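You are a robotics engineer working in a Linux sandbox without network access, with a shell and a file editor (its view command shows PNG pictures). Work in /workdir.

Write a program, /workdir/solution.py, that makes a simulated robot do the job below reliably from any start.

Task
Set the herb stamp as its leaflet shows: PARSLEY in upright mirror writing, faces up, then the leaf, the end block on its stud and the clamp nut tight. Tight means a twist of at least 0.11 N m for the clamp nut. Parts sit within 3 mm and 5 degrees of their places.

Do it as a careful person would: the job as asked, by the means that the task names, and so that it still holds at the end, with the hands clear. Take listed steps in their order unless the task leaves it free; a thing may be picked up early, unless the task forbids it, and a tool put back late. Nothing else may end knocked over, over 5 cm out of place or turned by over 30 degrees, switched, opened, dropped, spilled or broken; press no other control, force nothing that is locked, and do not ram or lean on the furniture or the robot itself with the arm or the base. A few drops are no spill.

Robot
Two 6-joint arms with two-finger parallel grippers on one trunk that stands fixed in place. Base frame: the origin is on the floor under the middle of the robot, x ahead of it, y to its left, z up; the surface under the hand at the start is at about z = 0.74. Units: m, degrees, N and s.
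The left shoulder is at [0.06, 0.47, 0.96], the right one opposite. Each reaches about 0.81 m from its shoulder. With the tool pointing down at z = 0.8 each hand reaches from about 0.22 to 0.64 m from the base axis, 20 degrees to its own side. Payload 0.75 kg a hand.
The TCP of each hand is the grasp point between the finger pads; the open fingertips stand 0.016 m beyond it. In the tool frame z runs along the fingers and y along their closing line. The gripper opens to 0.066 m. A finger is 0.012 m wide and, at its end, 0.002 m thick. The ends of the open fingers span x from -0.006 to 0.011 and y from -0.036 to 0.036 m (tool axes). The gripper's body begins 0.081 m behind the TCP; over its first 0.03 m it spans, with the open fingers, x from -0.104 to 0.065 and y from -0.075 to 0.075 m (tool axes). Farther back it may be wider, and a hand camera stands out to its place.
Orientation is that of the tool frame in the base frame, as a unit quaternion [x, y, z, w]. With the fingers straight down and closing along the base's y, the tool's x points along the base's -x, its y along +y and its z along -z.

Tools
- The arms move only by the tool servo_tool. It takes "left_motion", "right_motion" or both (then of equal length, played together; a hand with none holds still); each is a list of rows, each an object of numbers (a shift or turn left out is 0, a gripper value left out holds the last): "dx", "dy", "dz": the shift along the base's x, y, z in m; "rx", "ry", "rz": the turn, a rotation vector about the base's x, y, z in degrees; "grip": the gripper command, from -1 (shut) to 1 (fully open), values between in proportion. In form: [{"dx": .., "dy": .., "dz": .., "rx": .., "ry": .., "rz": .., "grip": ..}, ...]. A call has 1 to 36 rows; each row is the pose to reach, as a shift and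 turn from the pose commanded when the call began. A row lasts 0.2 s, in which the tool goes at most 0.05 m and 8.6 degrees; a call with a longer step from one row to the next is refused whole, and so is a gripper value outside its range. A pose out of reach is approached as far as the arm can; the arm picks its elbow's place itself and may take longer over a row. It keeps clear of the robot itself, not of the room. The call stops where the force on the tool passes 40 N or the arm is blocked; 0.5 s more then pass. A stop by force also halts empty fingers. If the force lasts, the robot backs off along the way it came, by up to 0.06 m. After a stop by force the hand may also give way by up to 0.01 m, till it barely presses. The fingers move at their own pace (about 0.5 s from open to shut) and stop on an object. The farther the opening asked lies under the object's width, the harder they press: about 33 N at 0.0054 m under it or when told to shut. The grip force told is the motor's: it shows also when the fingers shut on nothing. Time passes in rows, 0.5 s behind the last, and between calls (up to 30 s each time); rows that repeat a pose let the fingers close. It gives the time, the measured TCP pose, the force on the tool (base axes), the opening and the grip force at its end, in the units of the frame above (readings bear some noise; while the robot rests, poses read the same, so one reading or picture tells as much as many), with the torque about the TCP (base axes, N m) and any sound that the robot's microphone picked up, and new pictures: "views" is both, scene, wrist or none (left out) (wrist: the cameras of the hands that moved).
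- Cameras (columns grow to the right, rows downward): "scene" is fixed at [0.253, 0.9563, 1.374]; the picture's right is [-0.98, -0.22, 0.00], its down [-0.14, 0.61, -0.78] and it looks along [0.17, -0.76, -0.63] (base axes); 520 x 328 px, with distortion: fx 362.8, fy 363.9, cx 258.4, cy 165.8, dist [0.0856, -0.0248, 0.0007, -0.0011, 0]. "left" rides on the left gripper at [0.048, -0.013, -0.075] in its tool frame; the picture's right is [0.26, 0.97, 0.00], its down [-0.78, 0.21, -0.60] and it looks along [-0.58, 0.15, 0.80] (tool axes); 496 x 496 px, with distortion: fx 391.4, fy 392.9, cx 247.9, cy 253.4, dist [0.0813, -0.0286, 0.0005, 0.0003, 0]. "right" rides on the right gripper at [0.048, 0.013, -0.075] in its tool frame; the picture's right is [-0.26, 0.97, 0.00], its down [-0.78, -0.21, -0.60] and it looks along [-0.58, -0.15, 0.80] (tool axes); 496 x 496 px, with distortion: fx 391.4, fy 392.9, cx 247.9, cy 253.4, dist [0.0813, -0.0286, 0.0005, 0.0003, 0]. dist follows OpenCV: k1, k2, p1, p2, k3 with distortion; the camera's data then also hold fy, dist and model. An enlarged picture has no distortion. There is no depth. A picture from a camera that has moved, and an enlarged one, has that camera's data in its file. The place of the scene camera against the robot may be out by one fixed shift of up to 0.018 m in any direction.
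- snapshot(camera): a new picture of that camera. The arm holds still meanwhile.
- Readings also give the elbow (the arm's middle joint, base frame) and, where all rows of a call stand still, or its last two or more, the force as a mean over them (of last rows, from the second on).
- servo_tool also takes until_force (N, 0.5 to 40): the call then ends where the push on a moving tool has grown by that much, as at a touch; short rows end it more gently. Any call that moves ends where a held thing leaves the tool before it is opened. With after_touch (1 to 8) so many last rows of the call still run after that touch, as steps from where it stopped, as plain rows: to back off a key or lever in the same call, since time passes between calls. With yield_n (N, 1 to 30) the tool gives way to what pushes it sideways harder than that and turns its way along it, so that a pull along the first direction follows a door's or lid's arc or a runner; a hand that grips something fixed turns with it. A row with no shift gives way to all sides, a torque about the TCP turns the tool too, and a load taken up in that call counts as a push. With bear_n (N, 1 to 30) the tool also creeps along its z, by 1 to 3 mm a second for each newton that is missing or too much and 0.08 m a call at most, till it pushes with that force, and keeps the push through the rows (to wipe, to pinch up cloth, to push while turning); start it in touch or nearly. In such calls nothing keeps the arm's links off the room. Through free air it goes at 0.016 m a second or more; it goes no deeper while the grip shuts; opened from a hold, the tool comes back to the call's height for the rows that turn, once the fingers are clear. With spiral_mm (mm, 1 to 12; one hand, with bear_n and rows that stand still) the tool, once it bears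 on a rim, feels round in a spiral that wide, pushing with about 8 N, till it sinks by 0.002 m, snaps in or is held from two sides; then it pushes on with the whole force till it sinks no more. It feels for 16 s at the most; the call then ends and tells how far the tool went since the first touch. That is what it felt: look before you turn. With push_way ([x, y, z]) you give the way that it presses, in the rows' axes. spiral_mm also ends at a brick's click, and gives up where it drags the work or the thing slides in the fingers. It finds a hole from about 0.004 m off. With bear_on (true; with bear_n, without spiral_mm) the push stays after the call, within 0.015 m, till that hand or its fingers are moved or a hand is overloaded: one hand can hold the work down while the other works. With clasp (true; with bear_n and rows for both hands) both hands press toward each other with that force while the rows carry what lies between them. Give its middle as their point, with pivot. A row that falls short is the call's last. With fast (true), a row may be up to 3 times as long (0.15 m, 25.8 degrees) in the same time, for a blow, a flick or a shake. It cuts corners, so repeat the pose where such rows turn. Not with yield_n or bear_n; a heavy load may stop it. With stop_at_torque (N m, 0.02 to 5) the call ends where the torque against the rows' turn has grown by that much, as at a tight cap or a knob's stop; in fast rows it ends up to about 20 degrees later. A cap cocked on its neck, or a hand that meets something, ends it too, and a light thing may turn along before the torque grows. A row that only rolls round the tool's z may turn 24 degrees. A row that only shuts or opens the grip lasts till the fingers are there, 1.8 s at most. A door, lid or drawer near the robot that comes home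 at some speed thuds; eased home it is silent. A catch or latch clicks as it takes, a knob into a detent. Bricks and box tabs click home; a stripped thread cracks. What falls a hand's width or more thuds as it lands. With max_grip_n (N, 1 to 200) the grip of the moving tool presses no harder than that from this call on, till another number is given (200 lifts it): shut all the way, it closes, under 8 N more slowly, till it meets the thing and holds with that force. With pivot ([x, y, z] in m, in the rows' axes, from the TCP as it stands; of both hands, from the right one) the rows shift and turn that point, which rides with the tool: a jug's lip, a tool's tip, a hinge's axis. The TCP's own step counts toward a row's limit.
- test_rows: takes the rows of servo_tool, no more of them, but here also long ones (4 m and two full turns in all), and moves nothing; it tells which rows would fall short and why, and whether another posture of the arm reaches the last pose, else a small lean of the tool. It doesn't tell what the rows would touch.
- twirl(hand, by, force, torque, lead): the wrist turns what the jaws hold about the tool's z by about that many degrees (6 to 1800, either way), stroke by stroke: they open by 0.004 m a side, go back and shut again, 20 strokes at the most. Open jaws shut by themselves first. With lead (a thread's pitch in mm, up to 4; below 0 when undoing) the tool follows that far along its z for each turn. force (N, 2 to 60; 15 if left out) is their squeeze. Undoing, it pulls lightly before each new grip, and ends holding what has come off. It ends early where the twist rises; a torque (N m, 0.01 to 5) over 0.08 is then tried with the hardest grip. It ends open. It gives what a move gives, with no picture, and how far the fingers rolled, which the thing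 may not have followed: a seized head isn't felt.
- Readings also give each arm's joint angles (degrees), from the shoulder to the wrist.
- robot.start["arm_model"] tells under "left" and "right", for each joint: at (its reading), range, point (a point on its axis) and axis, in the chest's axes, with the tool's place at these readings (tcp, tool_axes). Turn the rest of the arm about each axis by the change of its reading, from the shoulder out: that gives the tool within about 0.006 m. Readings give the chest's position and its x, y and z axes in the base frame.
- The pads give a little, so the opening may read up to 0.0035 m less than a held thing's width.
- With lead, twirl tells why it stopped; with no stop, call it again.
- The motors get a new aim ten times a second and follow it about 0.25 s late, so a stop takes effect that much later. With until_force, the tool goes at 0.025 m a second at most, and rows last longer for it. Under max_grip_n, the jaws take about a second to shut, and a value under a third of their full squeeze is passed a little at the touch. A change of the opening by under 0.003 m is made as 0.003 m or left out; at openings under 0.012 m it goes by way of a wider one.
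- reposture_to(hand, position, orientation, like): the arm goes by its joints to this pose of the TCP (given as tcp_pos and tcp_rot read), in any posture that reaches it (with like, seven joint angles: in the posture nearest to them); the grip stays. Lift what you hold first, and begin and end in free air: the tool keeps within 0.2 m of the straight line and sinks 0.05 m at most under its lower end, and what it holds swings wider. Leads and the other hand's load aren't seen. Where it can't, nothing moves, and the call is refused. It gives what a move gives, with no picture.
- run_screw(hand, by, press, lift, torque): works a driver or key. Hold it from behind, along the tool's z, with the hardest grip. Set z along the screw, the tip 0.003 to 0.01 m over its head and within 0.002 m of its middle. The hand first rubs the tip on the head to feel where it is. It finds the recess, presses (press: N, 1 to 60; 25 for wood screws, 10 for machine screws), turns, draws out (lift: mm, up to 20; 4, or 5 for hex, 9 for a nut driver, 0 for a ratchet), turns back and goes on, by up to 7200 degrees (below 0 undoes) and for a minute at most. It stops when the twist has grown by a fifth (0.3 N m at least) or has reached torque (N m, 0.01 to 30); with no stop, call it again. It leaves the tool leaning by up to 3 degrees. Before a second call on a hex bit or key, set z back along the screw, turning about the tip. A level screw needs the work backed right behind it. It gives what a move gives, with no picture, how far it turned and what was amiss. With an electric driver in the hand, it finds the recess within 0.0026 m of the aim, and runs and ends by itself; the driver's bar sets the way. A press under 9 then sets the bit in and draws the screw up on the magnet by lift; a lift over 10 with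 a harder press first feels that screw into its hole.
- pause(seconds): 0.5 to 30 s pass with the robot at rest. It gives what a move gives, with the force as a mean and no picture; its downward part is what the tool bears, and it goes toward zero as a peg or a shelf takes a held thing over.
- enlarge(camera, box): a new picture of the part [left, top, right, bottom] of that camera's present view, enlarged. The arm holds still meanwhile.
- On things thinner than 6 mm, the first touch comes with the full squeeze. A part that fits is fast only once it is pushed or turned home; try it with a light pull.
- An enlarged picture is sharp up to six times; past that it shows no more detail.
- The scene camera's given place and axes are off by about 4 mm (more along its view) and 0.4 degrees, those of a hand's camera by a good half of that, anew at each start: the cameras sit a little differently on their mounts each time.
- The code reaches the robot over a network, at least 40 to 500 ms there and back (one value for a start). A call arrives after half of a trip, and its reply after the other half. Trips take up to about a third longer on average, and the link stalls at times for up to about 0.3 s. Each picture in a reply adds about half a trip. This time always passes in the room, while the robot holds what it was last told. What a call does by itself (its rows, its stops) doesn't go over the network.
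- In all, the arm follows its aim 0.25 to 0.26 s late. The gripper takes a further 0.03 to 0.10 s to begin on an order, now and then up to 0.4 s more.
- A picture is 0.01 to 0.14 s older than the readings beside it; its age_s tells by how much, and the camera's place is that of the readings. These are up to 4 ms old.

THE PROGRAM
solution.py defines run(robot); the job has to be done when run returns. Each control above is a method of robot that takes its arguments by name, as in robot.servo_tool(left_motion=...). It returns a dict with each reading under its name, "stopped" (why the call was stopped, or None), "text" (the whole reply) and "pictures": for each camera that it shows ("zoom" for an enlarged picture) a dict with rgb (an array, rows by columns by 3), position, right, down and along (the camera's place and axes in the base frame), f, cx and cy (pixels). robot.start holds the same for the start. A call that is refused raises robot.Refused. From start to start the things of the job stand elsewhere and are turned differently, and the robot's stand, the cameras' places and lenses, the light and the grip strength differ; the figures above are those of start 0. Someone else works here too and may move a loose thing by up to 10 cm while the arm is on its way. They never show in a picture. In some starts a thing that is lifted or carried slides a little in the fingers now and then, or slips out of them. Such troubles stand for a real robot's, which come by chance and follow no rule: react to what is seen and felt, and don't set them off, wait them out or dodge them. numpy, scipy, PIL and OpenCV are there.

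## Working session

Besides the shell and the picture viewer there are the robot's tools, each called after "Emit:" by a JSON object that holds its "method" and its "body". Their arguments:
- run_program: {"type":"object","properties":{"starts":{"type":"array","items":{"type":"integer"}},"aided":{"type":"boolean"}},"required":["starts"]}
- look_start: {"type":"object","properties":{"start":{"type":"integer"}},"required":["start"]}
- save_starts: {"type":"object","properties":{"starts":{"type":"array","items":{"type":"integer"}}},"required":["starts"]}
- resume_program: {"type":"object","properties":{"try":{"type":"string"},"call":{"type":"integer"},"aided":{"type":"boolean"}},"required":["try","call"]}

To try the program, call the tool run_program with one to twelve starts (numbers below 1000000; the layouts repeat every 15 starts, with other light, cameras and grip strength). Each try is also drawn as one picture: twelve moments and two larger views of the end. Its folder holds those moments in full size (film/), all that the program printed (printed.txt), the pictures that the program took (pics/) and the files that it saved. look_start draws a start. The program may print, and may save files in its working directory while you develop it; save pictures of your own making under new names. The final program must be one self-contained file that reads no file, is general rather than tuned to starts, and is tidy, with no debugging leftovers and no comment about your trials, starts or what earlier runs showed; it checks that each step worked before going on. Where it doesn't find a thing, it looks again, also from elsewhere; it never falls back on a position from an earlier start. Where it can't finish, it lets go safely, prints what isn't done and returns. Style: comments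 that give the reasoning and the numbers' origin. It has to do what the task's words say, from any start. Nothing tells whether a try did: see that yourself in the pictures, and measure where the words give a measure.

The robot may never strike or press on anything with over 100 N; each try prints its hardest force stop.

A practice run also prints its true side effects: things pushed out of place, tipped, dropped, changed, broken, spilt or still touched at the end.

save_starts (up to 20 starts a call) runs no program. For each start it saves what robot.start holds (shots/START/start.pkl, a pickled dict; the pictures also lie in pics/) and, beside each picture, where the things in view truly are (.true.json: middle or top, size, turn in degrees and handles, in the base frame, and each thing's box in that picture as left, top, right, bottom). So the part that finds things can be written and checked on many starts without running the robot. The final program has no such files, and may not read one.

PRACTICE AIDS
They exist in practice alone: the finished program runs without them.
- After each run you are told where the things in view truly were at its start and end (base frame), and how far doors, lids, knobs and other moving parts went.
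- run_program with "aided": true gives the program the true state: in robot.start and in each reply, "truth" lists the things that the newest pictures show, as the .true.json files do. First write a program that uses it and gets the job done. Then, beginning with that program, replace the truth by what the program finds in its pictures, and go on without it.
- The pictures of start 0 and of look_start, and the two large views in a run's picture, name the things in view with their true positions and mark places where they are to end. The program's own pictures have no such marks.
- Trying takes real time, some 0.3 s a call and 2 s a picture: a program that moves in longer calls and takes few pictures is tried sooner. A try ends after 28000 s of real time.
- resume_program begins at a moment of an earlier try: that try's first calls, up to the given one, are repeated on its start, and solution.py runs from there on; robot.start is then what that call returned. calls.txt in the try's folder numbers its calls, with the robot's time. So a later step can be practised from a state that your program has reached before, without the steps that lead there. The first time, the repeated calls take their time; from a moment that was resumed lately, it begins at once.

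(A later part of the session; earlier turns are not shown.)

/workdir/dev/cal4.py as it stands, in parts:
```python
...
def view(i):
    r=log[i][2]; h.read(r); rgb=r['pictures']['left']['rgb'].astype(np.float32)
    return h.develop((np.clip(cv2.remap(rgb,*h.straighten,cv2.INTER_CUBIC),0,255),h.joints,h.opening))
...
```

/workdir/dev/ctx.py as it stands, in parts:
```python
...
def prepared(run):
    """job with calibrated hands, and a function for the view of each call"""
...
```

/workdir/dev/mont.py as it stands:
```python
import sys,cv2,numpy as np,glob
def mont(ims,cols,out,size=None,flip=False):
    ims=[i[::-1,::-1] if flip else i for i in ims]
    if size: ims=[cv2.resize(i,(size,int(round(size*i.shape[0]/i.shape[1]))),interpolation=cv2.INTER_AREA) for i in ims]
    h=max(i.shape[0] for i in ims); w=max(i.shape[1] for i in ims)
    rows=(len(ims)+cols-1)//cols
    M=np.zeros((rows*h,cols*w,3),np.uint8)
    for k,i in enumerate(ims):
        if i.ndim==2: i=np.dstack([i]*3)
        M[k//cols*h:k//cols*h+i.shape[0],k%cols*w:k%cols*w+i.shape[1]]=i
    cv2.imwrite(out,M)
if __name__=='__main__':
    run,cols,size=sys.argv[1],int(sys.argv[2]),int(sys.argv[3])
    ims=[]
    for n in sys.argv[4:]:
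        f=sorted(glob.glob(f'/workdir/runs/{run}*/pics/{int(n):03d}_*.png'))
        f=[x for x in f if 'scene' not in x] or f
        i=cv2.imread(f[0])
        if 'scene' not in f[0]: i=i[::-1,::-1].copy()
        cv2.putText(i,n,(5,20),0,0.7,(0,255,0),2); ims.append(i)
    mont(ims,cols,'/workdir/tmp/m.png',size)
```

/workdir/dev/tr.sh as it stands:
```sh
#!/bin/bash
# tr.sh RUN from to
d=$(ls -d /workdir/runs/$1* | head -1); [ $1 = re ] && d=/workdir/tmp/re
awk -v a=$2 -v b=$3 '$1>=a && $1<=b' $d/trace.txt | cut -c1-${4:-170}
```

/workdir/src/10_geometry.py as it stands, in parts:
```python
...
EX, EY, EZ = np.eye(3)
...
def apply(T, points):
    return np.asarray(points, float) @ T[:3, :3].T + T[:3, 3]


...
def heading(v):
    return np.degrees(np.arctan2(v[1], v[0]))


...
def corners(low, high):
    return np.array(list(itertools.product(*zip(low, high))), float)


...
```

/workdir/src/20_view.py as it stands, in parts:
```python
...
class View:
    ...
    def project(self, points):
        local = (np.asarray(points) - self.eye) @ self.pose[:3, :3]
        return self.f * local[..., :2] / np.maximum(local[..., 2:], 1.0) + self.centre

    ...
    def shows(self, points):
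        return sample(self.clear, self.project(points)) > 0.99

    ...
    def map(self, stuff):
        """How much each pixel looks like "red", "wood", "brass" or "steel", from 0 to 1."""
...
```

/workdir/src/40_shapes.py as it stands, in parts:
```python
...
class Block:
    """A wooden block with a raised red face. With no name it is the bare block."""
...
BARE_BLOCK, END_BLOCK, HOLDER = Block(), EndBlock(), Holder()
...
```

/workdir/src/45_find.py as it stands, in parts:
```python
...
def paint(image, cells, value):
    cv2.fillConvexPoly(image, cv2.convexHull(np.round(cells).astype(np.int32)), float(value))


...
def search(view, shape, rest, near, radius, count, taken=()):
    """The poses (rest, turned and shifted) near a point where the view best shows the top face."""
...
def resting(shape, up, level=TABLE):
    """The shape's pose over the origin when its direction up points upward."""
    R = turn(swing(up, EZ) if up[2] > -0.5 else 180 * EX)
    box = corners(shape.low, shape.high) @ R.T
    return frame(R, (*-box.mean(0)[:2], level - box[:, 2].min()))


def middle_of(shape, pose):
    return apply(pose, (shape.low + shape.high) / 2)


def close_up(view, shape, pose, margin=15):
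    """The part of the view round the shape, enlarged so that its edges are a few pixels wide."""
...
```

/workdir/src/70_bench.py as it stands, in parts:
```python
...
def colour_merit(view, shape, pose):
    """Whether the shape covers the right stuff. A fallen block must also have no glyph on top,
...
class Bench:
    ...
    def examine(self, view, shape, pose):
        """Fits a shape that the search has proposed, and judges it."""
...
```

View /workdir/tmp/m.png

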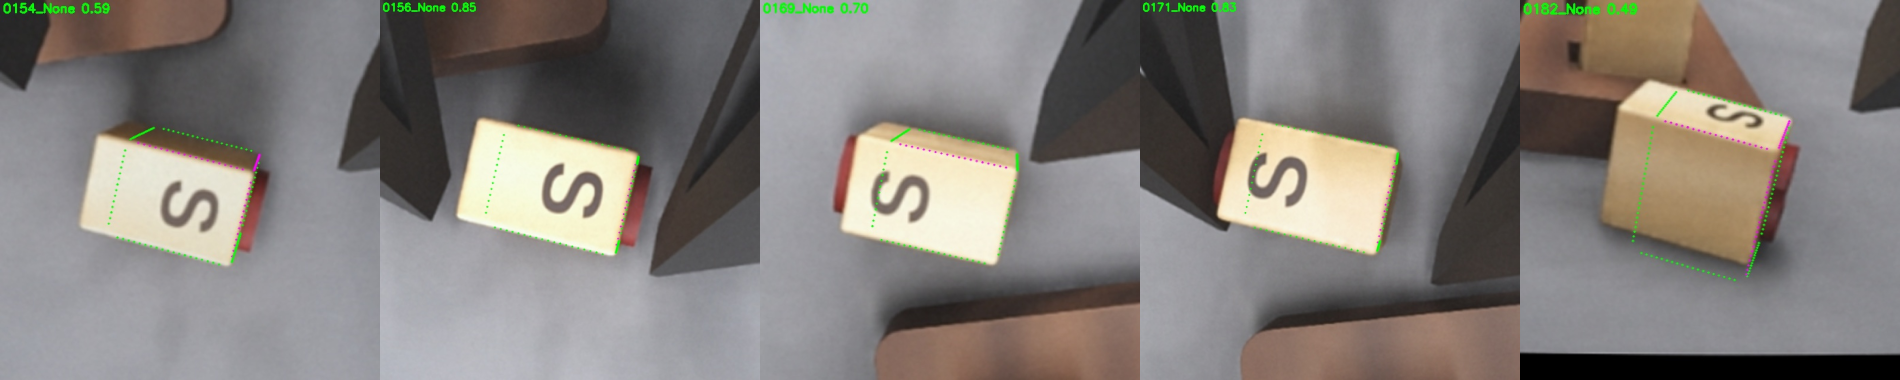

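```bash
cd /workdir; cat src/45_find* src/30_fit*
```

```text
# ---------------------------------------------------------------------------------------------
# Finding things in pictures
# ---------------------------------------------------------------------------------------------

class Grid:
    """A level raster over the table: columns run along x, rows along y."""

    def __init__(self, low, high, scale):
        self.low, self.scale = np.array(low[:2], float), scale
        self.xy = np.dstack(np.meshgrid(*(np.arange(a, b + 1e-6, 1 / scale)
                                          for a, b in zip(low[:2], high[:2]))))

    def points(self, z):
        return np.dstack([self.xy, np.full(self.xy.shape[:2], z)])

    def cells(self, points):
        return (np.asarray(points)[..., :2] - self.low) * self.scale

    def lay(self, view, image, z):
        """The view's image, laid on the level z."""
        shrink = view.scale_at(self.points(z).mean((0, 1))) / self.scale
        return sample(blur(image, 0.4 * shrink) if shrink > 1.5 else image, view.project(self.points(z)))


def around(point, radius, scale):
    return Grid(np.asarray(point[:2]) - radius, np.asarray(point[:2]) + radius, scale)


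def paint(image, cells, value):
    cv2.fillConvexPoly(image, cv2.convexHull(np.round(cells).astype(np.int32)), float(value))


def correlation(a, b):
    a, b = a - a.mean(), b - b.mean()
    return float(a @ b / (np.linalg.norm(a) * np.linalg.norm(b) + 1e-6))


def face_likeness(view, block, pose):
    """How well the red in the picture matches the block's glyph, from -1 to 1."""
    spots = Grid((-8, -10.5), (8, 10.5), 3.0).points(block.body)
    red = block.behind_face(spots.reshape(-1, 3), apply(inverse(pose), view.eye))
    red = np.maximum(red.reshape(spots.shape[:2]), block.raised(spots[..., :2]))
    red = blur(red, 3.0 * max(1.0 / view.scale_at(pose[:3, 3]), 0.2))
    shown = view.shows(apply(pose, spots))
    if shown.mean() < 0.6:
        return 0.0
    return correlation(red[shown], sample(view.map("r-g"), view.project(apply(pose, spots)))[shown])


class FaceReader:
    """Tells which glyph a red patch is, by trying each in every turn."""
    scale, radius, play = 1.5, 14, 2

    def __init__(self):
        self.tries = list(itertools.product(BLOCKS.values(), range(0, 360, 10)))
        spots = around((0, 0), self.radius, self.scale).xy
        turned = [spots @ turn(EZ * yaw)[:2, :2] for _, yaw in self.tries]
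        self.glyphs = np.array([blur(block.raised(xy), 0.8) for (block, _), xy in zip(self.tries, turned)])
        self.tops = np.array([(np.abs(xy) < (8.5, 11.5)).all(2).ravel() for xy in turned], np.float32)

    def guesses(self, view, point):
        """The likeliest blocks and poses, for a glyph whose flanks' middle is about at point."""
        grid = around(point, self.radius + self.play, self.scale)
        windows = np.lib.stride_tricks.sliding_window_view(
            grid.lay(view, view.map("r-g"), point[2]), self.glyphs.shape[1:])
        flat = windows.reshape(-1, self.tops.shape[1])
        # Seen aslant, the red flanks widen the strokes.
        slant = (view.eye - point)[1::-1] / (view.eye[2] - point[2]) * Block.relief / 2 * self.scale
        glyphs = np.max([np.roll(self.glyphs, np.round(k * slant).astype(int), (1, 2))
                         for k in (-1, 0, 1)], 0).reshape(len(self.tries), -1)
        area = self.tops.sum(1, keepdims=True)
        glyphs = unit(self.tops * (glyphs - (glyphs * self.tops).sum(1, keepdims=True) / area))
        spread = self.tops @ flat.T ** 2 - (self.tops @ flat.T) ** 2 / area
        scores = glyphs @ flat.T / np.sqrt(np.maximum(spread, 0) + 0.1)
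        taken = []
        for k in np.argsort(-scores.max(1)):
            block, yaw = self.tries[k]
            if scores[k].max() < max(0.5, scores.max() - 0.12) or len(taken) == 3:
                return
            if not any(block is b and abs(wrap(yaw - y)) < 45 for b, y in taken):
                taken.append((block, yaw))
                row, column = np.unravel_index(scores[k].argmax(), windows.shape[:2])
                x, y = point[:2] + np.array([column, row]) / self.scale - self.play
                yield block, frame(turn(EZ * yaw), (x, y, point[2] - Block.body - Block.relief / 2))

    def standing_blocks(self, view):
        """Fits of the blocks that stand face up in the view."""
        found = []
        for pixels in blobs(view.map("red") * view.clear > 0.35):
            point = view.on_level(pixels.mean(0), TABLE + 30)
            size = np.ptp(view.on_level(pixels, TABLE + 30), axis=0)[:2]
            if not 9 < size.max() < 34 or view.eye[2] - point[2] < 0.5 * np.linalg.norm(view.eye - point):
                continue
            # The middle of a glyph's convex hull is close to the middle of its block.
            hull = cv2.moments(cv2.convexHull(pixels.astype(np.float32)))
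            if hull["m00"] < 20:
                continue
            point = view.on_level(np.array([hull["m10"], hull["m01"]]) / hull["m00"], TABLE + 30)
            fits = []
            for block, pose in self.guesses(view, point):
                patch = view.patch(point - 12 * EZ, 34, np.clip(1.5 * view.scale_at(point), 2, 4))
                fits.append(fit_shape(patch, block, pose, (10, 10, 8, 3, 3, 10), reach=4.0))
                fits[-1].merit = face_likeness(view, block, fits[-1].pose)
            found += sorted(fits, key=lambda fit: -fit.merit)[:1]
        return found


def edge_field(rgb):
    """The picture's edges, as cosine and sine of twice their direction, at most 1 strong."""
    colour = np.log(blur(rgb, 0.8) + 20) @ CHANNELS
    dx, dy = (cv2.Sobel(colour, -1, *d) / 4 for d in ((1, 0), (0, 1)))
    field = np.dstack([(dx * dx - dy * dy).sum(2), (2 * dx * dy).sum(2)])
    return field / ((dx * dx + dy * dy).sum(2, keepdims=True) + 0.07 ** 2)


def shown_on(view, grid, z):
    """Where the view shows the level z, and steeply enough to be of use."""
    way = unit(view.eye - grid.points(z))
    return cv2.erode(grid.lay(view, view.clear, z), disc(2)) * ramp(way[..., 2], 0.45, 0.6)


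def search(view, shape, rest, near, radius, count, taken=()):
    """The poses (rest, turned and shifted) near a point where the view best shows the top face."""
    edges = shape.edges(apply(inverse(rest), 1e4 * EZ), 0.5)
    points, outward = apply(rest, edges[:, :3]), edges[:, 6:9] @ rest[:3, :3].T
    z = np.median(points[:, 2])
    level = (np.abs(points[:, 2] - z) < 1) & (edges[:, 9] != HOLE)
    points, outward = points[level] * (1, 1, 0), outward[level]
    reach = np.linalg.norm(points, axis=1).max()
    rough = around(near, radius + reach + 8, 0.2)
    shown = rough.xy[shown_on(view, rough, z) > 0.3]
    if len(shown) < 20:
        return []
    grid = Grid(shown.min(0) - 15, shown.max(0) + 15, 0.7 if reach < 50 else 0.4)
    # The top has its outline's edges, is of the right stuff, and is plain within.
    field = edge_field(grid.lay(view, view.rgb, z))
    fill = 0.4 * (grid.lay(view, view.map(shape.stuff), z) - 1) - 0.4 * np.linalg.norm(field, axis=2)
    maps = cv2.split(np.dstack([field, fill + 0.15]) * shown_on(view, grid, z)[..., None])
    half, scores = int(reach * grid.scale) + 2, []
    yaws = np.arange(0, shape.symmetry, np.degrees(2.5 / grid.scale / reach))
    for yaw in yaws:
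        cells = np.round((points @ turn(EZ * yaw).T)[:, :2] * grid.scale).astype(np.int32) + half
        angle = 2 * (np.arctan2(outward[:, 1], outward[:, 0]) + np.radians(yaw))
        cosine, sine, inside = np.zeros((3, 2 * half + 1, 2 * half + 1), np.float32)
        np.add.at(cosine, (cells[:, 1], cells[:, 0]), np.cos(angle) / len(cells))
        np.add.at(sine, (cells[:, 1], cells[:, 0]), np.sin(angle) / len(cells))
        paint(inside, cells, 1)
        inside = cv2.erode(inside, disc(2))
        scores.append(sum(cv2.filter2D(image, -1, kernel, borderType=cv2.BORDER_CONSTANT)
                          for image, kernel in zip(maps, (cosine, sine, inside / inside.sum()))))
    best, turns, found = np.max(scores, 0), np.argmax(scores, 0), []
    best[np.linalg.norm(grid.xy - near[:2], axis=2) > radius] = 0
    for point in taken:
        best[np.linalg.norm(grid.xy - point[:2], axis=2) < 18] = 0
    while len(found) < count and best.max() > 0.2:
        cell = np.unravel_index(best.argmax(), best.shape)
        found.append(frame(turn(EZ * yaws[turns[cell]]), (*grid.xy[cell], 0)) @ rest)
        best[np.linalg.norm(grid.xy - grid.xy[cell], axis=2) < 6] = 0
    return found


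def resting(shape, up, level=TABLE):
    """The shape's pose over the origin when its direction up points upward."""
    R = turn(swing(up, EZ) if up[2] > -0.5 else 180 * EX)
    box = corners(shape.low, shape.high) @ R.T
    return frame(R, (*-box.mean(0)[:2], level - box[:, 2].min()))


def middle_of(shape, pose):
    return apply(pose, (shape.low + shape.high) / 2)


def close_up(view, shape, pose, margin=15):
    """The part of the view round the shape, enlarged so that its edges are a few pixels wide."""
    middle = middle_of(shape, pose)
    if shape is HOLDER:
        return view
    return view.patch(middle, np.linalg.norm(shape.high - shape.low) / 2 + margin,
                      np.clip(1.5 * view.scale_at(middle), 1.5, 4.5))


def track(view, shape, pose, slack, radius, screens=()):
    """The best fit of a shape that may have shifted by up to radius from that pose."""
    patch, middle = close_up(view, shape, pose, radius + 8), middle_of(shape, pose)
    edges, _ = seen_edges(patch, shape, pose, 1.5 * shape.step, screens)
    starts = [pose]
    if len(edges) >= 12:
        points, _, normal = edges_in_picture(patch, pose, edges)
        twice = np.c_[normal[:, 0] ** 2 - normal[:, 1] ** 2, 2 * normal.prod(1)]
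        field = blur(edge_field(patch.rgb) * patch.clear[..., None], 1.5)
        across = turn(swing(view.pose[:3, 2], middle - view.eye)) @ view.pose[:3, :2]
        shifts = around((0, 0), radius, 1.6).xy.reshape(-1, 2) @ across.T
        scores = (sample(field, patch.project(points + shifts[:, None])) * twice).sum((1, 2))
        for _ in range(3):
            best = shifts[scores.argmax()]
            scores[np.linalg.norm(shifts - best, axis=1) < 2.5] = -np.inf
            starts.append(shift(*best) @ pose)
    fits = [fit_shape(patch, shape, start, slack, pose, screens=screens) for start in starts]
    return max(fits, key=lambda fit: (fit.borne_out, fit.support * min(fit.seen, 0.5 + 0.2 * fit.seen)))


# ---------------------------------------------------------------------------------------------
# Fitting a shape's edges to a picture
# ---------------------------------------------------------------------------------------------

# An edge is the RIM of a thing against what lies behind it, a CREASE between two of its faces,
# the outline of a red GLYPH, the lip of a dark HOLE, the holder's STUD, or an END of the holder.
RIM, CREASE, GLYPH, HOLE, STUD, END = KINDS = range(6)
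# For each kind, more than this share is found of edges that are there, and less of others.
BARS = (0.0, 0.0, 0.42, 0.42, 0.42, 0.33)
# Brightness and two colour differences; the latter count more, as shadows leave them alone.
CHANNELS = np.array([[0.33, 0.8, 0.0], [0.34, -0.8, 0.8], [0.33, 0.0, -0.8]], np.float32)


def edge_points(at, along, outward, kind):
    """Edges are held as rows of: place (3), direction (3), the way out of the thing (3), kind."""
    at = np.atleast_2d(at)
    columns = [np.broadcast_to(v, at.shape) for v in (at, along, outward)]
    return np.hstack(columns + [np.full((len(at), 1), kind)])


def line_edge(a, b, outward, kind, step):
    a, b = np.asarray(a, float), np.asarray(b, float)
    count = max(1, int(round(np.linalg.norm(b - a) / step)))
    share = (np.arange(count)[:, None] + 0.5) / count
    return edge_points(a + (b - a) * share, unit(b - a), outward, kind)


def box_edges(low, high, eye, step, rounding=0.0, trim=1.0):
    """The edges of a box with rounded edges that the eye sees; trim spares the corners."""
    low, high = np.asarray(low, float), np.asarray(high, float)
    middle, half, axes, found = (low + high) / 2, (high - low) / 2, np.eye(3), []
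    for k, si, sj in itertools.product(range(3), (-1, 1), (-1, 1)):
        i, j = (k + 1) % 3, (k + 2) % 3
        ni, nj = si * axes[i], sj * axes[j]
        core = middle + ni * (half[i] - rounding) + nj * (half[j] - rounding)
        facing = int((eye - core) @ ni > rounding) + int((eye - core) @ nj > rounding)
        if facing == 0:
            continue
        outward = unit(ni + nj)
        if facing == 1:
            graze = unit(np.cross(axes[k], eye - core))
            outward = graze * np.sign(graze @ outward)
        core, reach = core + rounding * outward, axes[k] * (half[k] - trim)
        found.append(line_edge(core - reach, core + reach, outward, (RIM, CREASE)[facing - 1], step))
    return np.vstack(found)


def circle_edge(centre, radius, kind, step):
    angle = np.linspace(0, 2 * np.pi, max(12, int(2 * np.pi * radius / step)), endpoint=False)
    outward = np.stack([np.cos(angle), np.sin(angle), 0 * angle], 1)
    return edge_points(centre + radius * outward, np.cross(EZ, outward), outward, kind)


def cylinder_edges(x, radius, foot, top, bevel, eye, step):
    """The seen edges of an upright cylinder about (x, 0), looked at from above."""
    toward = (eye - (x, 0, 0)) * (1, 1, 0)
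    lid, base = (circle_edge(np.array([x, 0, z]), radius, RIM, step) for z in (top, foot + bevel))
    lid[:, :3] -= bevel * lid[:, 6:9]
    near = lid[:, 6:9] @ toward > radius
    lid[near, 9] = CREASE
    # The foot often lies in shadow, so it counts no more than a crease.
    base[:, 9] = CREASE
    found = [lid, base[near]]
    if np.linalg.norm(toward) > 1.5 * radius:
        aside = np.degrees(np.arccos(radius / np.linalg.norm(toward)))
        for sign in (-1, 1):
            outward = turn(EZ * sign * aside) @ unit(toward)
            side = radius * outward + (x, 0, 0)
            found.append(line_edge(side + EZ * foot, side + EZ * top, outward, CREASE, step))
    return np.vstack(found)


def edges_in_picture(view, pose, edges):
    """Places in the room, places in the picture, and outward unit normals in the picture."""
    points = apply(pose, edges[:, :3])
    uv = view.project(points)
    along = view.project(points + 0.1 * edges[:, 3:6] @ pose[:3, :3].T) - uv
    outward = view.project(points + 0.1 * edges[:, 6:9] @ pose[:3, :3].T) - uv
    normal = unit(along[:, ::-1] * (1, -1))
    normal *= np.where((normal * outward).sum(1) < 0, -1, 1)[:, None]
    return points, uv, normal


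def seen_edges(view, shape, pose, step, screens=()):
    """The shape's edge points that neither the fingers nor the screens (shape, pose) hide."""
    edges = shape.edges(apply(inverse(pose), view.eye), step)
    points = apply(pose, edges[:, :3])
    seen = view.shows(points)
    for other, other_pose in screens:
        back = inverse(other_pose)
        seen &= ~behind_box(apply(back, points), apply(back, view.eye),
                            other.low - 0.4, other.high + 0.4)
    return edges[seen], float(seen.mean())


def find_steps(view, uv, normal, kind, reach):
    """Along each normal, the offset in pixels to the likeliest colour step, and its clearness."""
    offsets = np.arange(-np.ceil(reach) - 1.5, np.ceil(reach) + 1.51, 0.5)
    spots = uv[:, None] + offsets[:, None] * normal[:, None]
    beside = normal[:, None, ::-1] * (1, -1)
    profile = sum(sample(view.rgb, spots + k * beside) for k in (-1.5, 0, 1.5)) / 3
    change = (profile[:, 4:] - profile[:, :-4]) / (profile.mean((1, 2))[:, None, None] + 20)
    offsets = offsets[2:-2]
    strength = np.linalg.norm(change @ CHANNELS, axis=2)
    strength[kind == GLYPH] = np.maximum(change[kind == GLYPH, :, 1], 0)
    strength[kind == HOLE] = np.maximum(change[kind == HOLE].mean(2), 0)
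    strength *= sample(view.clear, spots[:, 2:-2]) > 0.5
    left, mid, right = strength[:, :-2], strength[:, 1:-1], strength[:, 2:]
    merit = (mid >= left) * (mid > right) * mid / (mid + 0.25)
    best = np.argmax(merit * np.exp(-0.7 * (offsets[1:-1] / reach) ** 2), axis=1)
    left, mid, right, merit = (v[np.arange(len(uv)), best] for v in (left, mid, right, merit))
    nudge = 0.25 * (left - right) / np.minimum(left - 2 * mid + right, -1e-6)
    return offsets[1:-1][best] + np.clip(nudge, -0.3, 0.3), ramp(mid, 0.02, 0.15) * (merit > 0)


class Fit:
    """A shape's pose in one picture. support is the share of its seen edges that were found.
    evidence tells for each kind of edge whether it is there (above 0), absent or out of sight (0)."""

    def __init__(self, shape, pose, support=0.0, seen=0.0, evidence=(0,) * len(KINDS)):
        self.shape, self.pose, self.support, self.seen = shape, pose, support, seen
        self.evidence = evidence

    @property
    def borne_out(self):
        """A block's outline doesn't tell its glyph, nor do the holder's sides a shift along them."""
        return self.support > 0.55 and self.seen > 0.06 and min(self.evidence[GLYPH], self.evidence[END]) > -0.02


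def fit_shape(view, shape, pose, slack, prior=None, reach=5.0, screens=()):
    """Moves the pose till the shape's edges lie on the picture's.

    slack is how far the pose may stray from the prior, as standard deviations along and about
    the base axes (6 numbers), or as a whole covariance matrix."""
    prior = pose if prior is None else prior
    slack = np.asarray(slack, float)
    stiffness = np.linalg.inv(slack if slack.ndim == 2 else np.diag(slack ** 2))
    step = max(shape.step, 3.0 / view.scale_at(pose[:3, 3]))
    for reach in (reach, reach, 0.6 * reach + 0.8, 0.3 * reach + 1.4, 2.0, 2.0):
        edges, seen = seen_edges(view, shape, pose, step, screens)
        if len(edges) < 12:
            return Fit(shape, pose)
        points, uv, normal = edges_in_picture(view, pose, edges)
        offset, clearness = find_steps(view, uv, normal, edges[:, 9], reach)
        # How each point's offset changes as the shape shifts and turns about its own origin.
        push = np.stack([((view.project(points + 0.1 * e) - uv) * normal).sum(1) * 10
                         for e in (EX, EY, EZ)], 1)
        slope = np.hstack([push, np.radians(np.cross(points - pose[:3, 3], push))])
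        stray = np.r_[pose[:3, 3] - prior[:3, 3], rotvec_of(pose[:3, :3] @ prior[:3, :3].T)]
        # Neighbouring points share their errors, so each counts as if it were a pixel uncertain.
        worth = np.where(edges[:, 9] == CREASE, shape.crease_trust, 1.0)
        move = np.zeros(6)
        for width in (reach, 0.6 * reach, 0.4 * reach):
            weight = worth * clearness / (1 + ((offset - slope @ move) / width) ** 2) ** 2
            move = np.linalg.solve(slope.T @ (slope * weight[:, None]) + stiffness,
                                   slope.T @ (weight * offset) - stiffness @ stray)
        pose = frame(turn(move[3:]) @ pose[:3, :3], pose[:3, 3] + move[:3])
    hit = clearness * np.exp(-0.5 * ((offset - slope @ move) / 0.9) ** 2)
    evidence = [(hit - BARS[k])[edges[:, 9] == k].sum() / ((edges[:, 9] == k).sum() + 2) for k in KINDS]
    return Fit(shape, pose, np.average(hit, weights=worth), seen, evidence)
```

```bash
cd /workdir/dev; cat > s1.py <<'E'
from ctx import *
job,L,first,V=prepared('030_start142'); b=job.bench; S=b.blocks['S']; near=np.array([473,164,751.]); ims=[]
for i in first+[154,156,169,171,182]:
    v=V(i)
    if not v.shows(near): continue
    for up in (EX,EY,-EZ):
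        for pose in search(v,BARE_BLOCK,resting(BARE_BLOCK,up),near,20,5):
            f=b.examine(v,BARE_BLOCK,pose)
            if f.support>0.6: say(i,up,'sup %.2f seen %.2f col %.2f raised %.3f merit %.2f'%(f.support,f.seen,colour_merit(close_up(v,BARE_BLOCK,pose),BARE_BLOCK,f.pose),f.raised,f.merit),middle_of(BARE_BLOCK,f.pose).round(0),'%.0f'%heading(f.pose[:3,2]))
E
OMP_NUM_THREADS=1 python s1.py
```

```text
20 [1. 0. 0.] sup 0.62 seen 1.00 col 1.00 raised -0.011 merit 0.62 [476. 162. 745.] 159
20 [0. 1. 0.] sup 0.85 seen 1.00 col 1.00 raised 0.023 merit 0.85 [471. 167. 758.] 159
20 [-0. -0. -1.] sup 0.91 seen 1.00 col 1.00 raised 0.002 merit 0.91 [474. 165. 755.] 176
20 [-0. -0. -1.] sup 0.71 seen 1.00 col 1.00 raised -0.017 merit 0.71 [472. 167. 750.] 60
24 [1. 0. 0.] sup 0.80 seen 0.69 col 1.00 raised -0.022 merit 0.80 [473. 161. 741.] 160
24 [1. 0. 0.] sup 0.86 seen 0.58 col 0.76 raised 0.150 merit 0.50 [470. 166. 797.] -110
24 [0. 1. 0.] sup 0.84 seen 0.72 col 1.00 raised -0.031 merit 0.84 [474. 163. 741.] 160
24 [0. 1. 0.] sup 0.74 seen 0.62 col 1.00 raised -0.005 merit 0.74 [477. 156. 749.] -110
24 [-0. -0. -1.] sup 0.84 seen 0.69 col 1.00 raised 0.121 merit 0.84 [473. 171. 791.] -90
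24 [-0. -0. -1.] sup 0.70 seen 0.71 col 1.00 raised 0.038 merit 0.70 [471. 169. 766.] -129
24 [-0. -0. -1.] sup 0.76 seen 0.67 col 1.00 raised 0.060 merit 0.76 [476. 165. 773.] -95
26 [1. 0. 0.] sup 0.70 seen 1.00 col 1.00 raised -0.098 merit 0.00 [515. 139. 706.] 156
26 [0. 1. 0.] sup 0.84 seen 1.00 col 1.00 raised 0.002 merit 0.84 [472. 165. 752.] 159
26 [0. 1. 0.] sup 0.66 seen 1.00 col 1.00 raised 0.045 merit 0.66 [457. 176. 770.] 155
26 [-0. -0. -1.] sup 0.81 seen 1.00 col 1.00 raised -0.007 merit 0.81 [472. 166. 752.] -92
26 [-0. -0. -1.] sup 0.67 seen 1.00 col 1.00 raised 0.047 merit 0.67 [453. 179. 774.] -131
39 [1. 0. 0.] sup 0.62 seen 1.00 col 1.00 raised -0.068 merit 0.34 [481. 167. 727.] 160
39 [0. 1. 0.] sup 0.85 seen 1.00 col 1.00 raised -0.037 merit 0.85 [478. 165. 739.] 159
39 [-0. -0. -1.] sup 0.90 seen 1.00 col 1.00 raised 0.003 merit 0.90 [475. 165. 756.] 100
39 [-0. -0. -1.] sup 0.66 seen 1.00 col 1.00 raised -0.017 merit 0.66 [471. 166. 750.] 110
41 [1. 0. 0.] sup 0.64 seen 1.00 col 1.00 raised -0.094 merit 0.00 [481. 165. 719.] 159
41 [1. 0. 0.] sup 0.66 seen 1.00 col 1.00 raised -0.275 merit 0.00 [487. 172. 662.] -20
41 [0. 1. 0.] sup 0.66 seen 1.00 col 1.00 raised 0.011 merit 0.66 [472. 165. 755.] 160
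41 [0. 1. 0.] sup 0.67 seen 1.00 col 1.00 raised -0.012 merit 0.67 [474. 165. 747.] -20
41 [-0. -0. -1.] sup 0.88 seen 1.00 col 1.00 raised 0.000 merit 0.88 [475. 164. 755.] 98
41 [-0. -0. -1.] sup 0.68 seen 1.00 col 1.00 raised -0.035 merit 0.68 [472. 166. 744.] 94
154 [0. 1. 0.] sup 0.78 seen 1.00 col 1.00 raised 0.001 merit 0.78 [473. 165. 751.] 159
156 [1. 0. 0.] sup 0.64 seen 1.00 col 1.00 raised 0.056 merit 0.64 [471. 163. 754.] 160
156 [0. 1. 0.] sup 0.70 seen 1.00 col 1.00 raised 0.011 merit 0.70 [472. 166. 752.] 160
156 [-0. -0. -1.] sup 0.85 seen 1.00 col 1.00 raised -0.073 merit 0.36 [471. 166. 749.] -32
169 [0. 1. 0.] sup 0.93 seen 1.00 col 1.00 raised -0.002 merit 0.93 [474. 165. 751.] 160
169 [-0. -0. -1.] sup 0.77 seen 1.00 col 1.00 raised 0.060 merit 0.77 [478. 166. 762.] -112
171 [1. 0. 0.] sup 0.81 seen 1.00 col 1.00 raised -0.174 merit 0.00 [473. 165. 731.] 161
171 [0. 1. 0.] sup 0.94 seen 0.88 col 1.00 raised 0.014 merit 0.94 [475. 164. 752.] 161
171 [0. 1. 0.] sup 0.93 seen 0.87 col 1.00 raised 0.018 merit 0.93 [474. 164. 753.] 161
171 [-0. -0. -1.] sup 0.83 seen 1.00 col 1.00 raised -0.082 merit 0.17 [478. 163. 749.] 175
```

```bash
cd /workdir; sed -n '/def map/,/^$/p' src/20_view.py; grep -n "MAPS\|\"wood\"" -A3 src/20_view.py | head -40; cd dev; cat > s1.py <<'E'
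from ctx import *
def iou(view,pose):
    stuff=view.map('wood')*view.clear; m=np.zeros((2,*stuff.shape),np.float32)
    for im,g in zip(m,(0,8)): paint(im,view.project(apply(pose,corners(Block.low-g,np.array([*Block.high[:2],Block.body])+g))),1)
    m*=view.clear
    return (m[0]*stuff).sum()/(np.maximum(m[0],m[1]*stuff).sum()+1e-6)
for run,name,near,extra in (('030_start142','S',(473,164,751.),[154,156,169,171,182]),):
  job,L,first,V=prepared(run); b=job.bench; near=np.array(near)
  for i in first+extra:
    v=V(i)
    if not v.shows(near): continue
    for up in (EX,EY,-EZ):
        for pose in search(v,BARE_BLOCK,resting(BARE_BLOCK,up),near,20,5):
            f=b.examine(v,BARE_BLOCK,pose)
            if f.merit>0.66: say(i,up,'sup %.2f seen %.2f raised %.3f merit %.2f iou %.2f'%(f.support,f.seen,f.raised,f.merit,iou(close_up(v,BARE_BLOCK,pose),f.pose)),middle_of(BARE_BLOCK,f.pose).round(0),'%.0f'%heading(f.pose[:3,2]))
E
OMP_NUM_THREADS=1 python s1.py
```

```text
    def map(self, stuff):
        """How much each pixel looks like "red", "wood", "brass" or "steel", from 0 to 1."""
        if not self.maps:
            r, g, b = np.log(blur(self.rgb, 0.7) + 10).transpose(2, 0, 1)
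            self.maps = {"r-g": r - g, "g-b": g - b, "light": (r + g + b) / 3}
        if stuff not in self.maps:
            self.maps[stuff] = STUFFS[stuff](self.maps["r-g"], self.maps["g-b"], self.maps["light"])
        return self.maps[stuff]

82:        """How much each pixel looks like "red", "wood", "brass" or "steel", from 0 to 1."""
83-        if not self.maps:
84-            r, g, b = np.log(blur(self.rgb, 0.7) + 10).transpose(2, 0, 1)
85-            self.maps = {"r-g": r - g, "g-b": g - b, "light": (r + g + b) / 3}
--
99:    "wood": lambda rg, gb, light: ramp(rg + gb + 1.7 * bleached(light), 0.12, 0.4),
100-    "brass": lambda rg, gb, light: ramp(gb + 2.5 * bleached(light), 0.15, 0.6),
101-    "steel": lambda rg, gb, light: ramp(np.abs(rg) + np.abs(gb), 0.25, 0.1) * ramp(light, 5.4, 5.0),
102-}
20 [0. 1. 0.] sup 0.85 seen 1.00 raised 0.023 merit 0.85 iou 0.77 [471. 167. 758.] 159
20 [-0. -0. -1.] sup 0.91 seen 1.00 raised 0.002 merit 0.91 iou 0.72 [474. 165. 755.] 176
20 [-0. -0. -1.] sup 0.71 seen 1.00 raised -0.017 merit 0.71 iou 0.66 [472. 167. 750.] 60
24 [1. 0. 0.] sup 0.80 seen 0.69 raised -0.022 merit 0.80 iou 0.74 [473. 161. 741.] 160
24 [0. 1. 0.] sup 0.84 seen 0.72 raised -0.031 merit 0.84 iou 0.76 [474. 163. 741.] 160
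24 [0. 1. 0.] sup 0.74 seen 0.62 raised -0.005 merit 0.74 iou 0.62 [477. 156. 749.] -110
24 [-0. -0. -1.] sup 0.84 seen 0.69 raised 0.121 merit 0.84 iou 0.74 [473. 171. 791.] -90
24 [-0. -0. -1.] sup 0.70 seen 0.71 raised 0.038 merit 0.70 iou 0.69 [471. 169. 766.] -129
24 [-0. -0. -1.] sup 0.76 seen 0.67 raised 0.060 merit 0.76 iou 0.62 [476. 165. 773.] -95
26 [0. 1. 0.] sup 0.84 seen 1.00 raised 0.002 merit 0.84 iou 0.63 [472. 165. 752.] 159
26 [-0. -0. -1.] sup 0.81 seen 1.00 raised -0.007 merit 0.81 iou 0.63 [472. 166. 752.] -92
26 [-0. -0. -1.] sup 0.67 seen 1.00 raised 0.047 merit 0.67 iou 0.58 [453. 179. 774.] -131
39 [0. 1. 0.] sup 0.85 seen 1.00 raised -0.037 merit 0.85 iou 0.73 [478. 165. 739.] 159
39 [-0. -0. -1.] sup 0.90 seen 1.00 raised 0.003 merit 0.90 iou 0.72 [475. 165. 756.] 100
39 [-0. -0. -1.] sup 0.66 seen 1.00 raised -0.017 merit 0.66 iou 0.68 [471. 166. 750.] 110
41 [0. 1. 0.] sup 0.67 seen 1.00 raised -0.012 merit 0.67 iou 0.70 [474. 165. 747.] -20
41 [-0. -0. -1.] sup 0.88 seen 1.00 raised 0.000 merit 0.88 iou 0.70 [475. 164. 755.] 98
41 [-0. -0. -1.] sup 0.68 seen 1.00 raised -0.035 merit 0.68 iou 0.63 [472. 166. 744.] 94
154 [0. 1. 0.] sup 0.78 seen 1.00 raised 0.001 merit 0.78 iou 0.71 [473. 165. 751.] 159
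156 [0. 1. 0.] sup 0.70 seen 1.00 raised 0.011 merit 0.70 iou 0.76 [472. 166. 752.] 160
169 [0. 1. 0.] sup 0.93 seen 1.00 raised -0.002 merit 0.93 iou 0.79 [474. 165. 751.] 160
169 [-0. -0. -1.] sup 0.77 seen 1.00 raised 0.060 merit 0.77 iou 0.70 [478. 166. 762.] -112
171 [0. 1. 0.] sup 0.94 seen 0.88 raised 0.014 merit 0.94 iou 0.85 [475. 164. 752.] 161
171 [0. 1. 0.] sup 0.93 seen 0.87 raised 0.018 merit 0.93 iou 0.68 [474. 164. 753.] 161
```

```bash
cd /workdir; bash dev/tr.sh 030_start137 474 560 175 | cut -c1-175
```

```text
 476    roll -162.00 at -161.7 twist -0.05 F [-1.8 -0.9 -0.1] w38.0
 476   grip_nut
 477     track clamp nut sup 0.84 seen 1.00 d [0.3 -0.7 -0.7|0.2 -0.9 0.0] -> [465.4 -105.9 766.7|0.2 -0.9 0.0]
 477     seen clamp nut [ 465.4 -105.9  772.7] y0.0 true [ 465 -108  772] y-91 t0
 478     grip 0 w24.9 f20 [464.0 -106.4 786.0|y-158.3 l0.3]
 481    roll 162.00 at 161.7 twist 0.02 F [ 0.2 -1.3  1.9] w24.4
 482    grip 38.00 w38.3 f0 [464.3 -106.0 785.2|y-121.9 l0.1]
 485    roll -162.00 at -161.8 twist -0.02 F [ 0.2  0.3 -0.4] w38.3
 485   grip_nut
 486     track clamp nut sup 0.88 seen 1.00 d [-0.3 -0.4 -1.4|0.4 -0.8 0.0] -> [465.1 -106.3 765.4|0.4 -0.8 0.0]
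 486     seen clamp nut [ 465.1 -106.3  771.4] y0.0 true [ 465 -108  771] y-48 t0
 487     grip 0 w24.6 f20 [464.6 -106.4 785.9|y-158.3 l0.1]
 490    STOP stopped in row 3 (right hand): the held thing left the tool; the commanded pose is now the measured one
 490    roll 162.00 at 161.7 twist 0.02 F [0.5 0.8 0.6] w0.0
 490   nut_gap
 491     track clamp nut sup 0.30 seen 0.36 d [3.2 -1.5 -0.2|0.0 0.2 0.0] -> [468.3 -107.8 765.1|0.0 0.2 0.0]
 491 PRINT Trouble: the clamp nut is not where it was
 491 recover
 492   grip 38 w38.0 f0 [467.0 -106.0 786.1|y-121.9 l0.5]
 493   move r [466.6 -106.2 841.1|y-121.9 l0.5] off [ 4.1  3.7 13.2] F [ 0.5  0.5 -0.5] w38.0
 493  seek clamp nut
 493   PRINT Looking for the clamp nut
 493   look_over [ 465.1 -106.3  771.4] 130 955.00
 494     renewed right [470.7 -102.4 854.4|y-121.8 l2.0] 1311.00
 496     move r [342.9 -132.9 955.0|y25.0 l20.0] off [-0.1 -1.5  1.7] F [-2.2 -2.9 -0.1] w66.1
 498     move r [397.2 -187.2 955.0|y90.0 l20.0] off [0.2 2.4 2.1] F [1.2 2.2 0.6] w66.1
 499   look_over [ 465.1 -106.3  771.4] 200 980.00
 500     move r [375.1 -94.6 980.0|y25.0 l20.0] off [ 0.3 -2.1  0.3] F [-2.4 -3.9 -1.8] w66.1
 502     move r [342.9 -132.9 980.0|y50.0 l20.0] off [ 0.5  1.4 -2. ] F [1.8 2.7 1.5] w66.1
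 504     move r [397.2 -187.2 980.0|y90.0 l20.0] off [-1.1  0.6  1. ] F [-0.5 -0.2 -0.3] w66.1
 506     move r [484.5 -225.0 980.0|y30.0 l20.0] off [-0.6 -1.1  0.2] F [-2.5 -1.5 -0.3] w66.1
 507  found clamp nut [462.6 -121.3 760.3|0.0 0.0 0.0] true [ 461 -124  770] y35 t0
 507 inspect
 509   move r [437.9 -101.2 845.1|y172.8 l0.0] off [-1.2  0.5 -2. ] F [0.  0.6 0.5] w66.1
 510   track holder sup 0.23 seen 0.48 d [-2.8 7.8 1.8|0.3 -0.4 -1.9] -> [385.1 -102.4 741.9|0.3 -0.4 170.9]
 510   track holder sup 0.87 seen 0.48 d [1.0 0.8 2.6|-2.6 0.1 1.0] -> [381.7 -102.6 740.9|-2.6 0.1 167.2]
 510   track holder sup 0.90 seen 0.46 d [0.8 -0.9 1.1|1.5 0.2 -0.3] -> [380.2 -103.3 740.2|1.5 0.2 167.2]
 510   track holder sup 0.91 seen 0.45 d [2.0 0.1 -0.9|-2.4 0.2 0.4] -> [381.9 -102.7 740.8|-2.4 0.2 167.2]
 510   track holder sup 0.89 seen 0.46 d [-2.9 0.0 3.0|-2.6 0.2 0.3] -> [381.7 -102.7 740.8|-2.6 0.2 167.2]
 510   track holder sup 0.88 seen 0.47 d [-4.2 0.3 4.8|-2.6 0.0 0.6] -> [381.6 -102.6 740.9|-2.6 0.0 167.2]
 510   track holder sup 0.89 seen 0.45 d [-0.8 -0.0 1.1|-2.4 0.2 0.1] -> [381.0 -102.5 740.8|-2.4 0.2 167.2]
 510   seen holder [ 380.2 -103.1  748.2] y167.2 true [ 380 -105  758] y167 t0
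 510   track P sup 0.93 seen 0.42 d [-1.2 0.1 -0.0|-0.0 0.0 -0.4] -> [298.9 -84.8 748.2|-0.0 0.0 166.8]
 510   sits P True
 510   track A sup 0.80 seen 0.42 d [-1.1 -0.0 -0.1|-0.1 0.1 0.6] -> [315.4 -88.4 748.1|-0.1 0.1 167.8]
 510   sits A True
 510   track R sup 0.86 seen 0.44 d [-1.1 -0.2 -0.1|-0.1 -0.0 -0.2] -> [332.0 -92.0 748.2|-0.1 -0.0 167.1]
 510   sits R True
 510   track S sup 0.78 seen 0.48 d [-1.2 0.1 -0.1|-0.2 0.1 -0.7] -> [348.7 -96.0 748.2|-0.2 0.1 166.5]
 510   sits S True
 510   track L sup 0.89 seen 0.43 d [-0.9 -0.5 -0.1|-0.1 0.0 -0.5] -> [365.1 -99.2 748.1|-0.1 0.0 166.7]
 510   sits L True
 510   track E sup 0.91 seen 0.51 d [-1.1 -0.0 -0.0|-0.1 0.0 -0.4] -> [381.7 -103.4 748.2|-0.1 0.0 166.8]
 510   sits E True
 510   track Y sup 0.86 seen 0.51 d [-1.2 -0.0 0.0|-0.0 0.2 -0.3] -> [398.4 -107.2 748.2|-0.0 0.2 166.9]
 510   sits Y True
 510   track leaf sup 0.84 seen 0.74 d [-1.7 -0.2 -0.1|-0.2 0.3 0.2] -> [415.6 -110.9 748.1|-0.2 0.3 167.4]
 510   sits leaf True
 510   track end block sup 0.45 seen 0.72 d [1.3 -0.3 0.1|-0.0 -0.1 0.0] -> [448.3 -118.2 748.3|-0.0 -0.1 167.2]
 510   sits end block False
 511   move r [477.7 -125.2 845.2|y167.2 l0.0] off [-0.2 -0.6 -1.1] F [0.2 0.9 0.4] w66.1
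 512   track holder sup 0.92 seen 0.52 d [-0.9 0.3 -0.2|-1.1 0.1 0.1] -> [381.0 -103.6 740.0|-1.1 0.1 167.3]
 512   seen holder [ 381.  -103.7  748. ] y167.3 true [ 380 -105  758] y167 t0
 512   track end block sup 0.45 seen 1.00 d [-0.1 0.4 0.0|-0.3 0.0 -0.0] -> [450.3 -119.7 748.0|-0.3 0.0 167.3]
 512   sits end block False
 513   move r [361.5 -99.3 845.0|y167.3 l0.0] off [1.4 1.6 1.7] F [0.3 0.6 0.3] w66.1
 514   track holder sup 1.00 seen 0.23 d [-0.1 -0.8 0.5|-0.0 0.1 -0.0] -> [381.3 -103.0 740.5|-0.0 0.1 167.3]
 514   seen holder [ 381.2 -103.   748.5] y167.3 true [ 380 -105  758] y167 t0
 514   track end block sup 0.00 seen 0.00 d [0.0 0.0 0.0|0.0 0.0 0.0] -> [450.5 -118.7 748.5|0.0 -0.0 167.3]
 514   sits end block False
 514 PRINT Trouble: the end block is not in its place
 514 recover
 514  seek end block
 514   PRINT Looking for the end block
 514   look_over [ 450.5 -118.7  756.5] 130 955.00
 516     move r [358.9 -219.3 955.0|y65.0 l20.0] off [ 0.  -1.1 -0.2] F [-0.5 -0.3 -0.3] w66.1
 518     move r [397.8 -275.0 955.0|y80.0 l20.0] off [-0.5  0.7  3.3] F [-0.5  0.2  1.4] w66.1
 519   look_over [ 450.5 -118.7  756.5] 200 980.00
 520     move r [305.1 -45.6 980.0|y35.0 l20.0] off [ 1.6 -1.1 -3.7] F [-2.5 -4.1 -1.2] w66.1
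 522     move r [375.1 -94.6 980.0|y-0.0 l20.0] off [-1.3 -0.  -3.8] F [-2.4 -1.3 -1.2] w66.1
 524     move r [397.2 -187.2 980.0|y65.0 l20.0] off [0.6 1.9 2. ] F [-0.3  1.2  0. ] w66.1
 525    survey 955.00
 525     look_over [520. 100. 740.] 650.00 955.00
 526       move r [280.1 -88.9 955.0|y60.0 l20.0] off [-0.5 -1.7  1.8] F [-0.2 -0.9 -0.5] w66.1
 528       move r [484.5 -225.0 955.0|y55.0 l20.0] off [ 1.8  1.  -1.9] F [3.6 2.  0.4] w66.1
 530       move r [246.5 -247.8 955.0|y75.0 l20.0] off [ 0.4 -1.1  3.1] F [-0.4  0.4 -0.4] w66.1
 532       move r [397.8 -275.0 955.0|y55.0 l20.0] off [-2.9 -0.1 -2.4] F [-2.9 -0.8 -1.2] w66.1
 534       move r [332.6 -370.8 955.0|y-5.0 l20.0] off [1.6 0.5 2.7] F [-1.6 -0.2  1.3] w66.1
 536       move r [542.7 -384.9 955.0|y35.0 l20.0] off [-0.2  0.9 -3.3] F [ 0.8 -0.4  0.6] w66.1
 538       move r [550.1 -470.0 955.0|y-0.0 l20.0] off [ 1.1 -0.1 -3.9] F [ 1.4  0.  -0.3] w66.1
 540       move r [260.0 -600.0 980.0|y-0.0 l0.0] off [-1.5  1.6  3.3] F [ 0.1 -0.6  0.2] w66.1
 542       move l [473.8 122.9 955.0|y-40.0 l5.0] off [ 0.7 -0.5 -8.6] F [ 4.4 -3.1  0.8] w66.1
 544       move l [397.2 187.2 955.0|y-15.0 l20.0] off [-0.   0.8 -0.4] F [ 1.4 -0.3 -0.9] w66.1
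 546       move l [520.5 302.4 955.0|y-20.0 l20.0] off [ 0.3 -1.  -0.7] F [ 3.  -1.3  1.2] w66.1
 548       move l [244.0 315.7 955.0|y-90.0 l20.0] off [-0.2  1.6  3.4] F [ 0.8 -0.5  0.5] w66.1
 551       move l [444.2 402.3 955.0|y15.0 l20.0] off [-1.9 -0.3 -2.8] F [-1.1 -0.5  0.2] w66.1
 553       move l [300.1 470.0 955.0|y50.0 l20.0] off [ 0.3 -0.6  3.4] F [-0.3 -0.1  0.1] w66.1
 555       move l [542.7 555.1 955.0|y-15.0 l20.0] off [ 0.2  0.5 -5.4] F [-1.9 -1.3 -0.5] w66.1
 556     track holder sup 0.97 seen 0.37 d [0.2 0.9 1.5|-1.2 0.8 -0.8] -> [380.1 -102.9 740.7|-1.2 0.8 167.2]
 556     track holder sup 0.96 seen 0.38 d [1.8 -0.0 5.9|-1.1 0.6 0.1] -> [380.1 -102.8 739.9|-1.1 0.6 167.3]
 556     track holder sup 0.96 seen 0.37 d [1.0 -0.2 5.8|-1.1 0.6 0.3] -> [380.1 -102.8 739.9|-1.1 0.6 167.3]
 556     track holder sup 0.96 seen 0.38 d [2.0 0.3 6.5|-1.1 0.6 -0.5] -> [380.1 -102.8 739.8|-1.1 0.6 167.3]
 556     track holder sup 0.97 seen 0.37 d [-2.3 0.0 2.3|-1.2 0.7 -0.4] -> [380.1 -102.8 740.6|-1.2 0.7 167.2]
 556     track holder sup 0.97 seen 0.37 d [0.3 -0.1 2.3|-1.2 0.7 1.0] -> [380.1 -102.8 740.6|-1.2 0.7 167.2]
 556     track holder sup 0.96 seen 0.38 d [3.5 -0.3 5.9|-1.1 0.6 -0.9] -> [380.1 -102.8 739.9|-1.1 0.6 167.3]
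 556     track holder sup 0.73 seen 0.63 d [0.5 0.4 -3.9|-0.7 -0.2 -0.4] -> [381.1 -96.1 728.6|-0.7 -0.2 167.4]
 556     track holder sup 0.72 seen 0.63 d [1.6 1.3 -0.8|-0.5 0.1 -0.1] -> [381.4 -95.6 727.7|-0.5 0.1 167.2]
 556     track holder sup 0.79 seen 0.64 d [-2.6 -0.4 3.5|-1.1 0.9 -1.7] -> [379.8 -101.7 738.5|-1.1 0.9 166.8]
 556     track holder sup 0.73 seen 0.64 d [1.1 1.2 3.7|-1.3 0.6 1.6] -> [380.2 -99.9 735.5|-1.3 0.6 166.9]
 556     track holder sup 0.72 seen 0.63 d [2.1 -0.6 -2.4|-0.6 0.1 -0.2] -> [381.2 -95.9 728.2|-0.6 0.1 167.3]
 556     track holder sup 0.72 seen 0.64 d [2.9 1.8 3.6|-1.3 0.5 -2.1] -> [380.3 -99.6 735.0|-1.3 0.5 167.0]
 556     track holder sup 0.69 seen 0.63 d [-4.9 -1.4 -4.1|0.1 -0.0 0.3] -> [391.9 -96.1 724.3|0.1 -0.0 167.3]
 556     track holder sup 0.80 seen 0.62 d [0.1 -0.9 -1.2|-1.1 0.5 -0.2] -> [379.6 -102.0 739.0|-1.1 0.5 167.0]
 556     track holder sup 0.66 seen 0.43 d [-0.3 2.6 3.3|-0.9 0.6 0.5] -> [380.1 -102.3 737.4|-0.9 0.6 167.1]
 556     track holder sup 0.65 seen 0.43 d [0.4 2.1 2.9|-0.9 0.6 -0.2] -> [379.9 -102.5 737.8|-0.9 0.6 167.2]
 556    holder [ 380.  -103.   748.6] y167 up1.0 true [ 380 -105  758] y167 t0
 556    P [297.6 -84.3 763.4] y167 up1.0 true [298 -87 763] y167 t0
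 556    A [314.1 -88.1 763.4] y167 up1.0 true [315 -91 763] y167 t0
 556    R [330.7 -91.8 763.4] y167 up1.0 true [331 -94 763] y167 t0
 556    S [347.3 -95.6 763.4] y167 up1.0 true [348 -98 763] y167 t0
 556    L [363.9 -99.3 763.4] y167 up1.0 true [ 365 -102  763] y167 t0
 556    E [ 380.5 -103.1  763.4] y167 up1.0 true [ 381 -106  763] y167 t0
 556    Y [ 397.  -106.9  763.4] y167 up1.0 true [ 398 -109  763] y167 t0
 556    leaf [ 413.6 -110.6  763.4] y167 up1.0 true [ 415 -113  763] y167 t0
 556    end block None  true [ 450 -121  756] y167 t0
 556    clamp nut [ 462.2 -120.2  768. ] y0 up1.0 true [ 461 -124  770] y35 t0
 556    survey 995.00
 556     look_over [520. 100. 740.] 650.00 995.00
 557       move l [260.0 600.0 980.0|y-0.0 l0.0] off [-0.5 -0.   2.1] F [-0.2 -0.6  0.3] w66.1
 559       move r [375.1 -94.6 995.0|y25.0 l20.0] off [ 1.9 -0.8 -6.1] F [2.7 3.  0.7] w66.1
```

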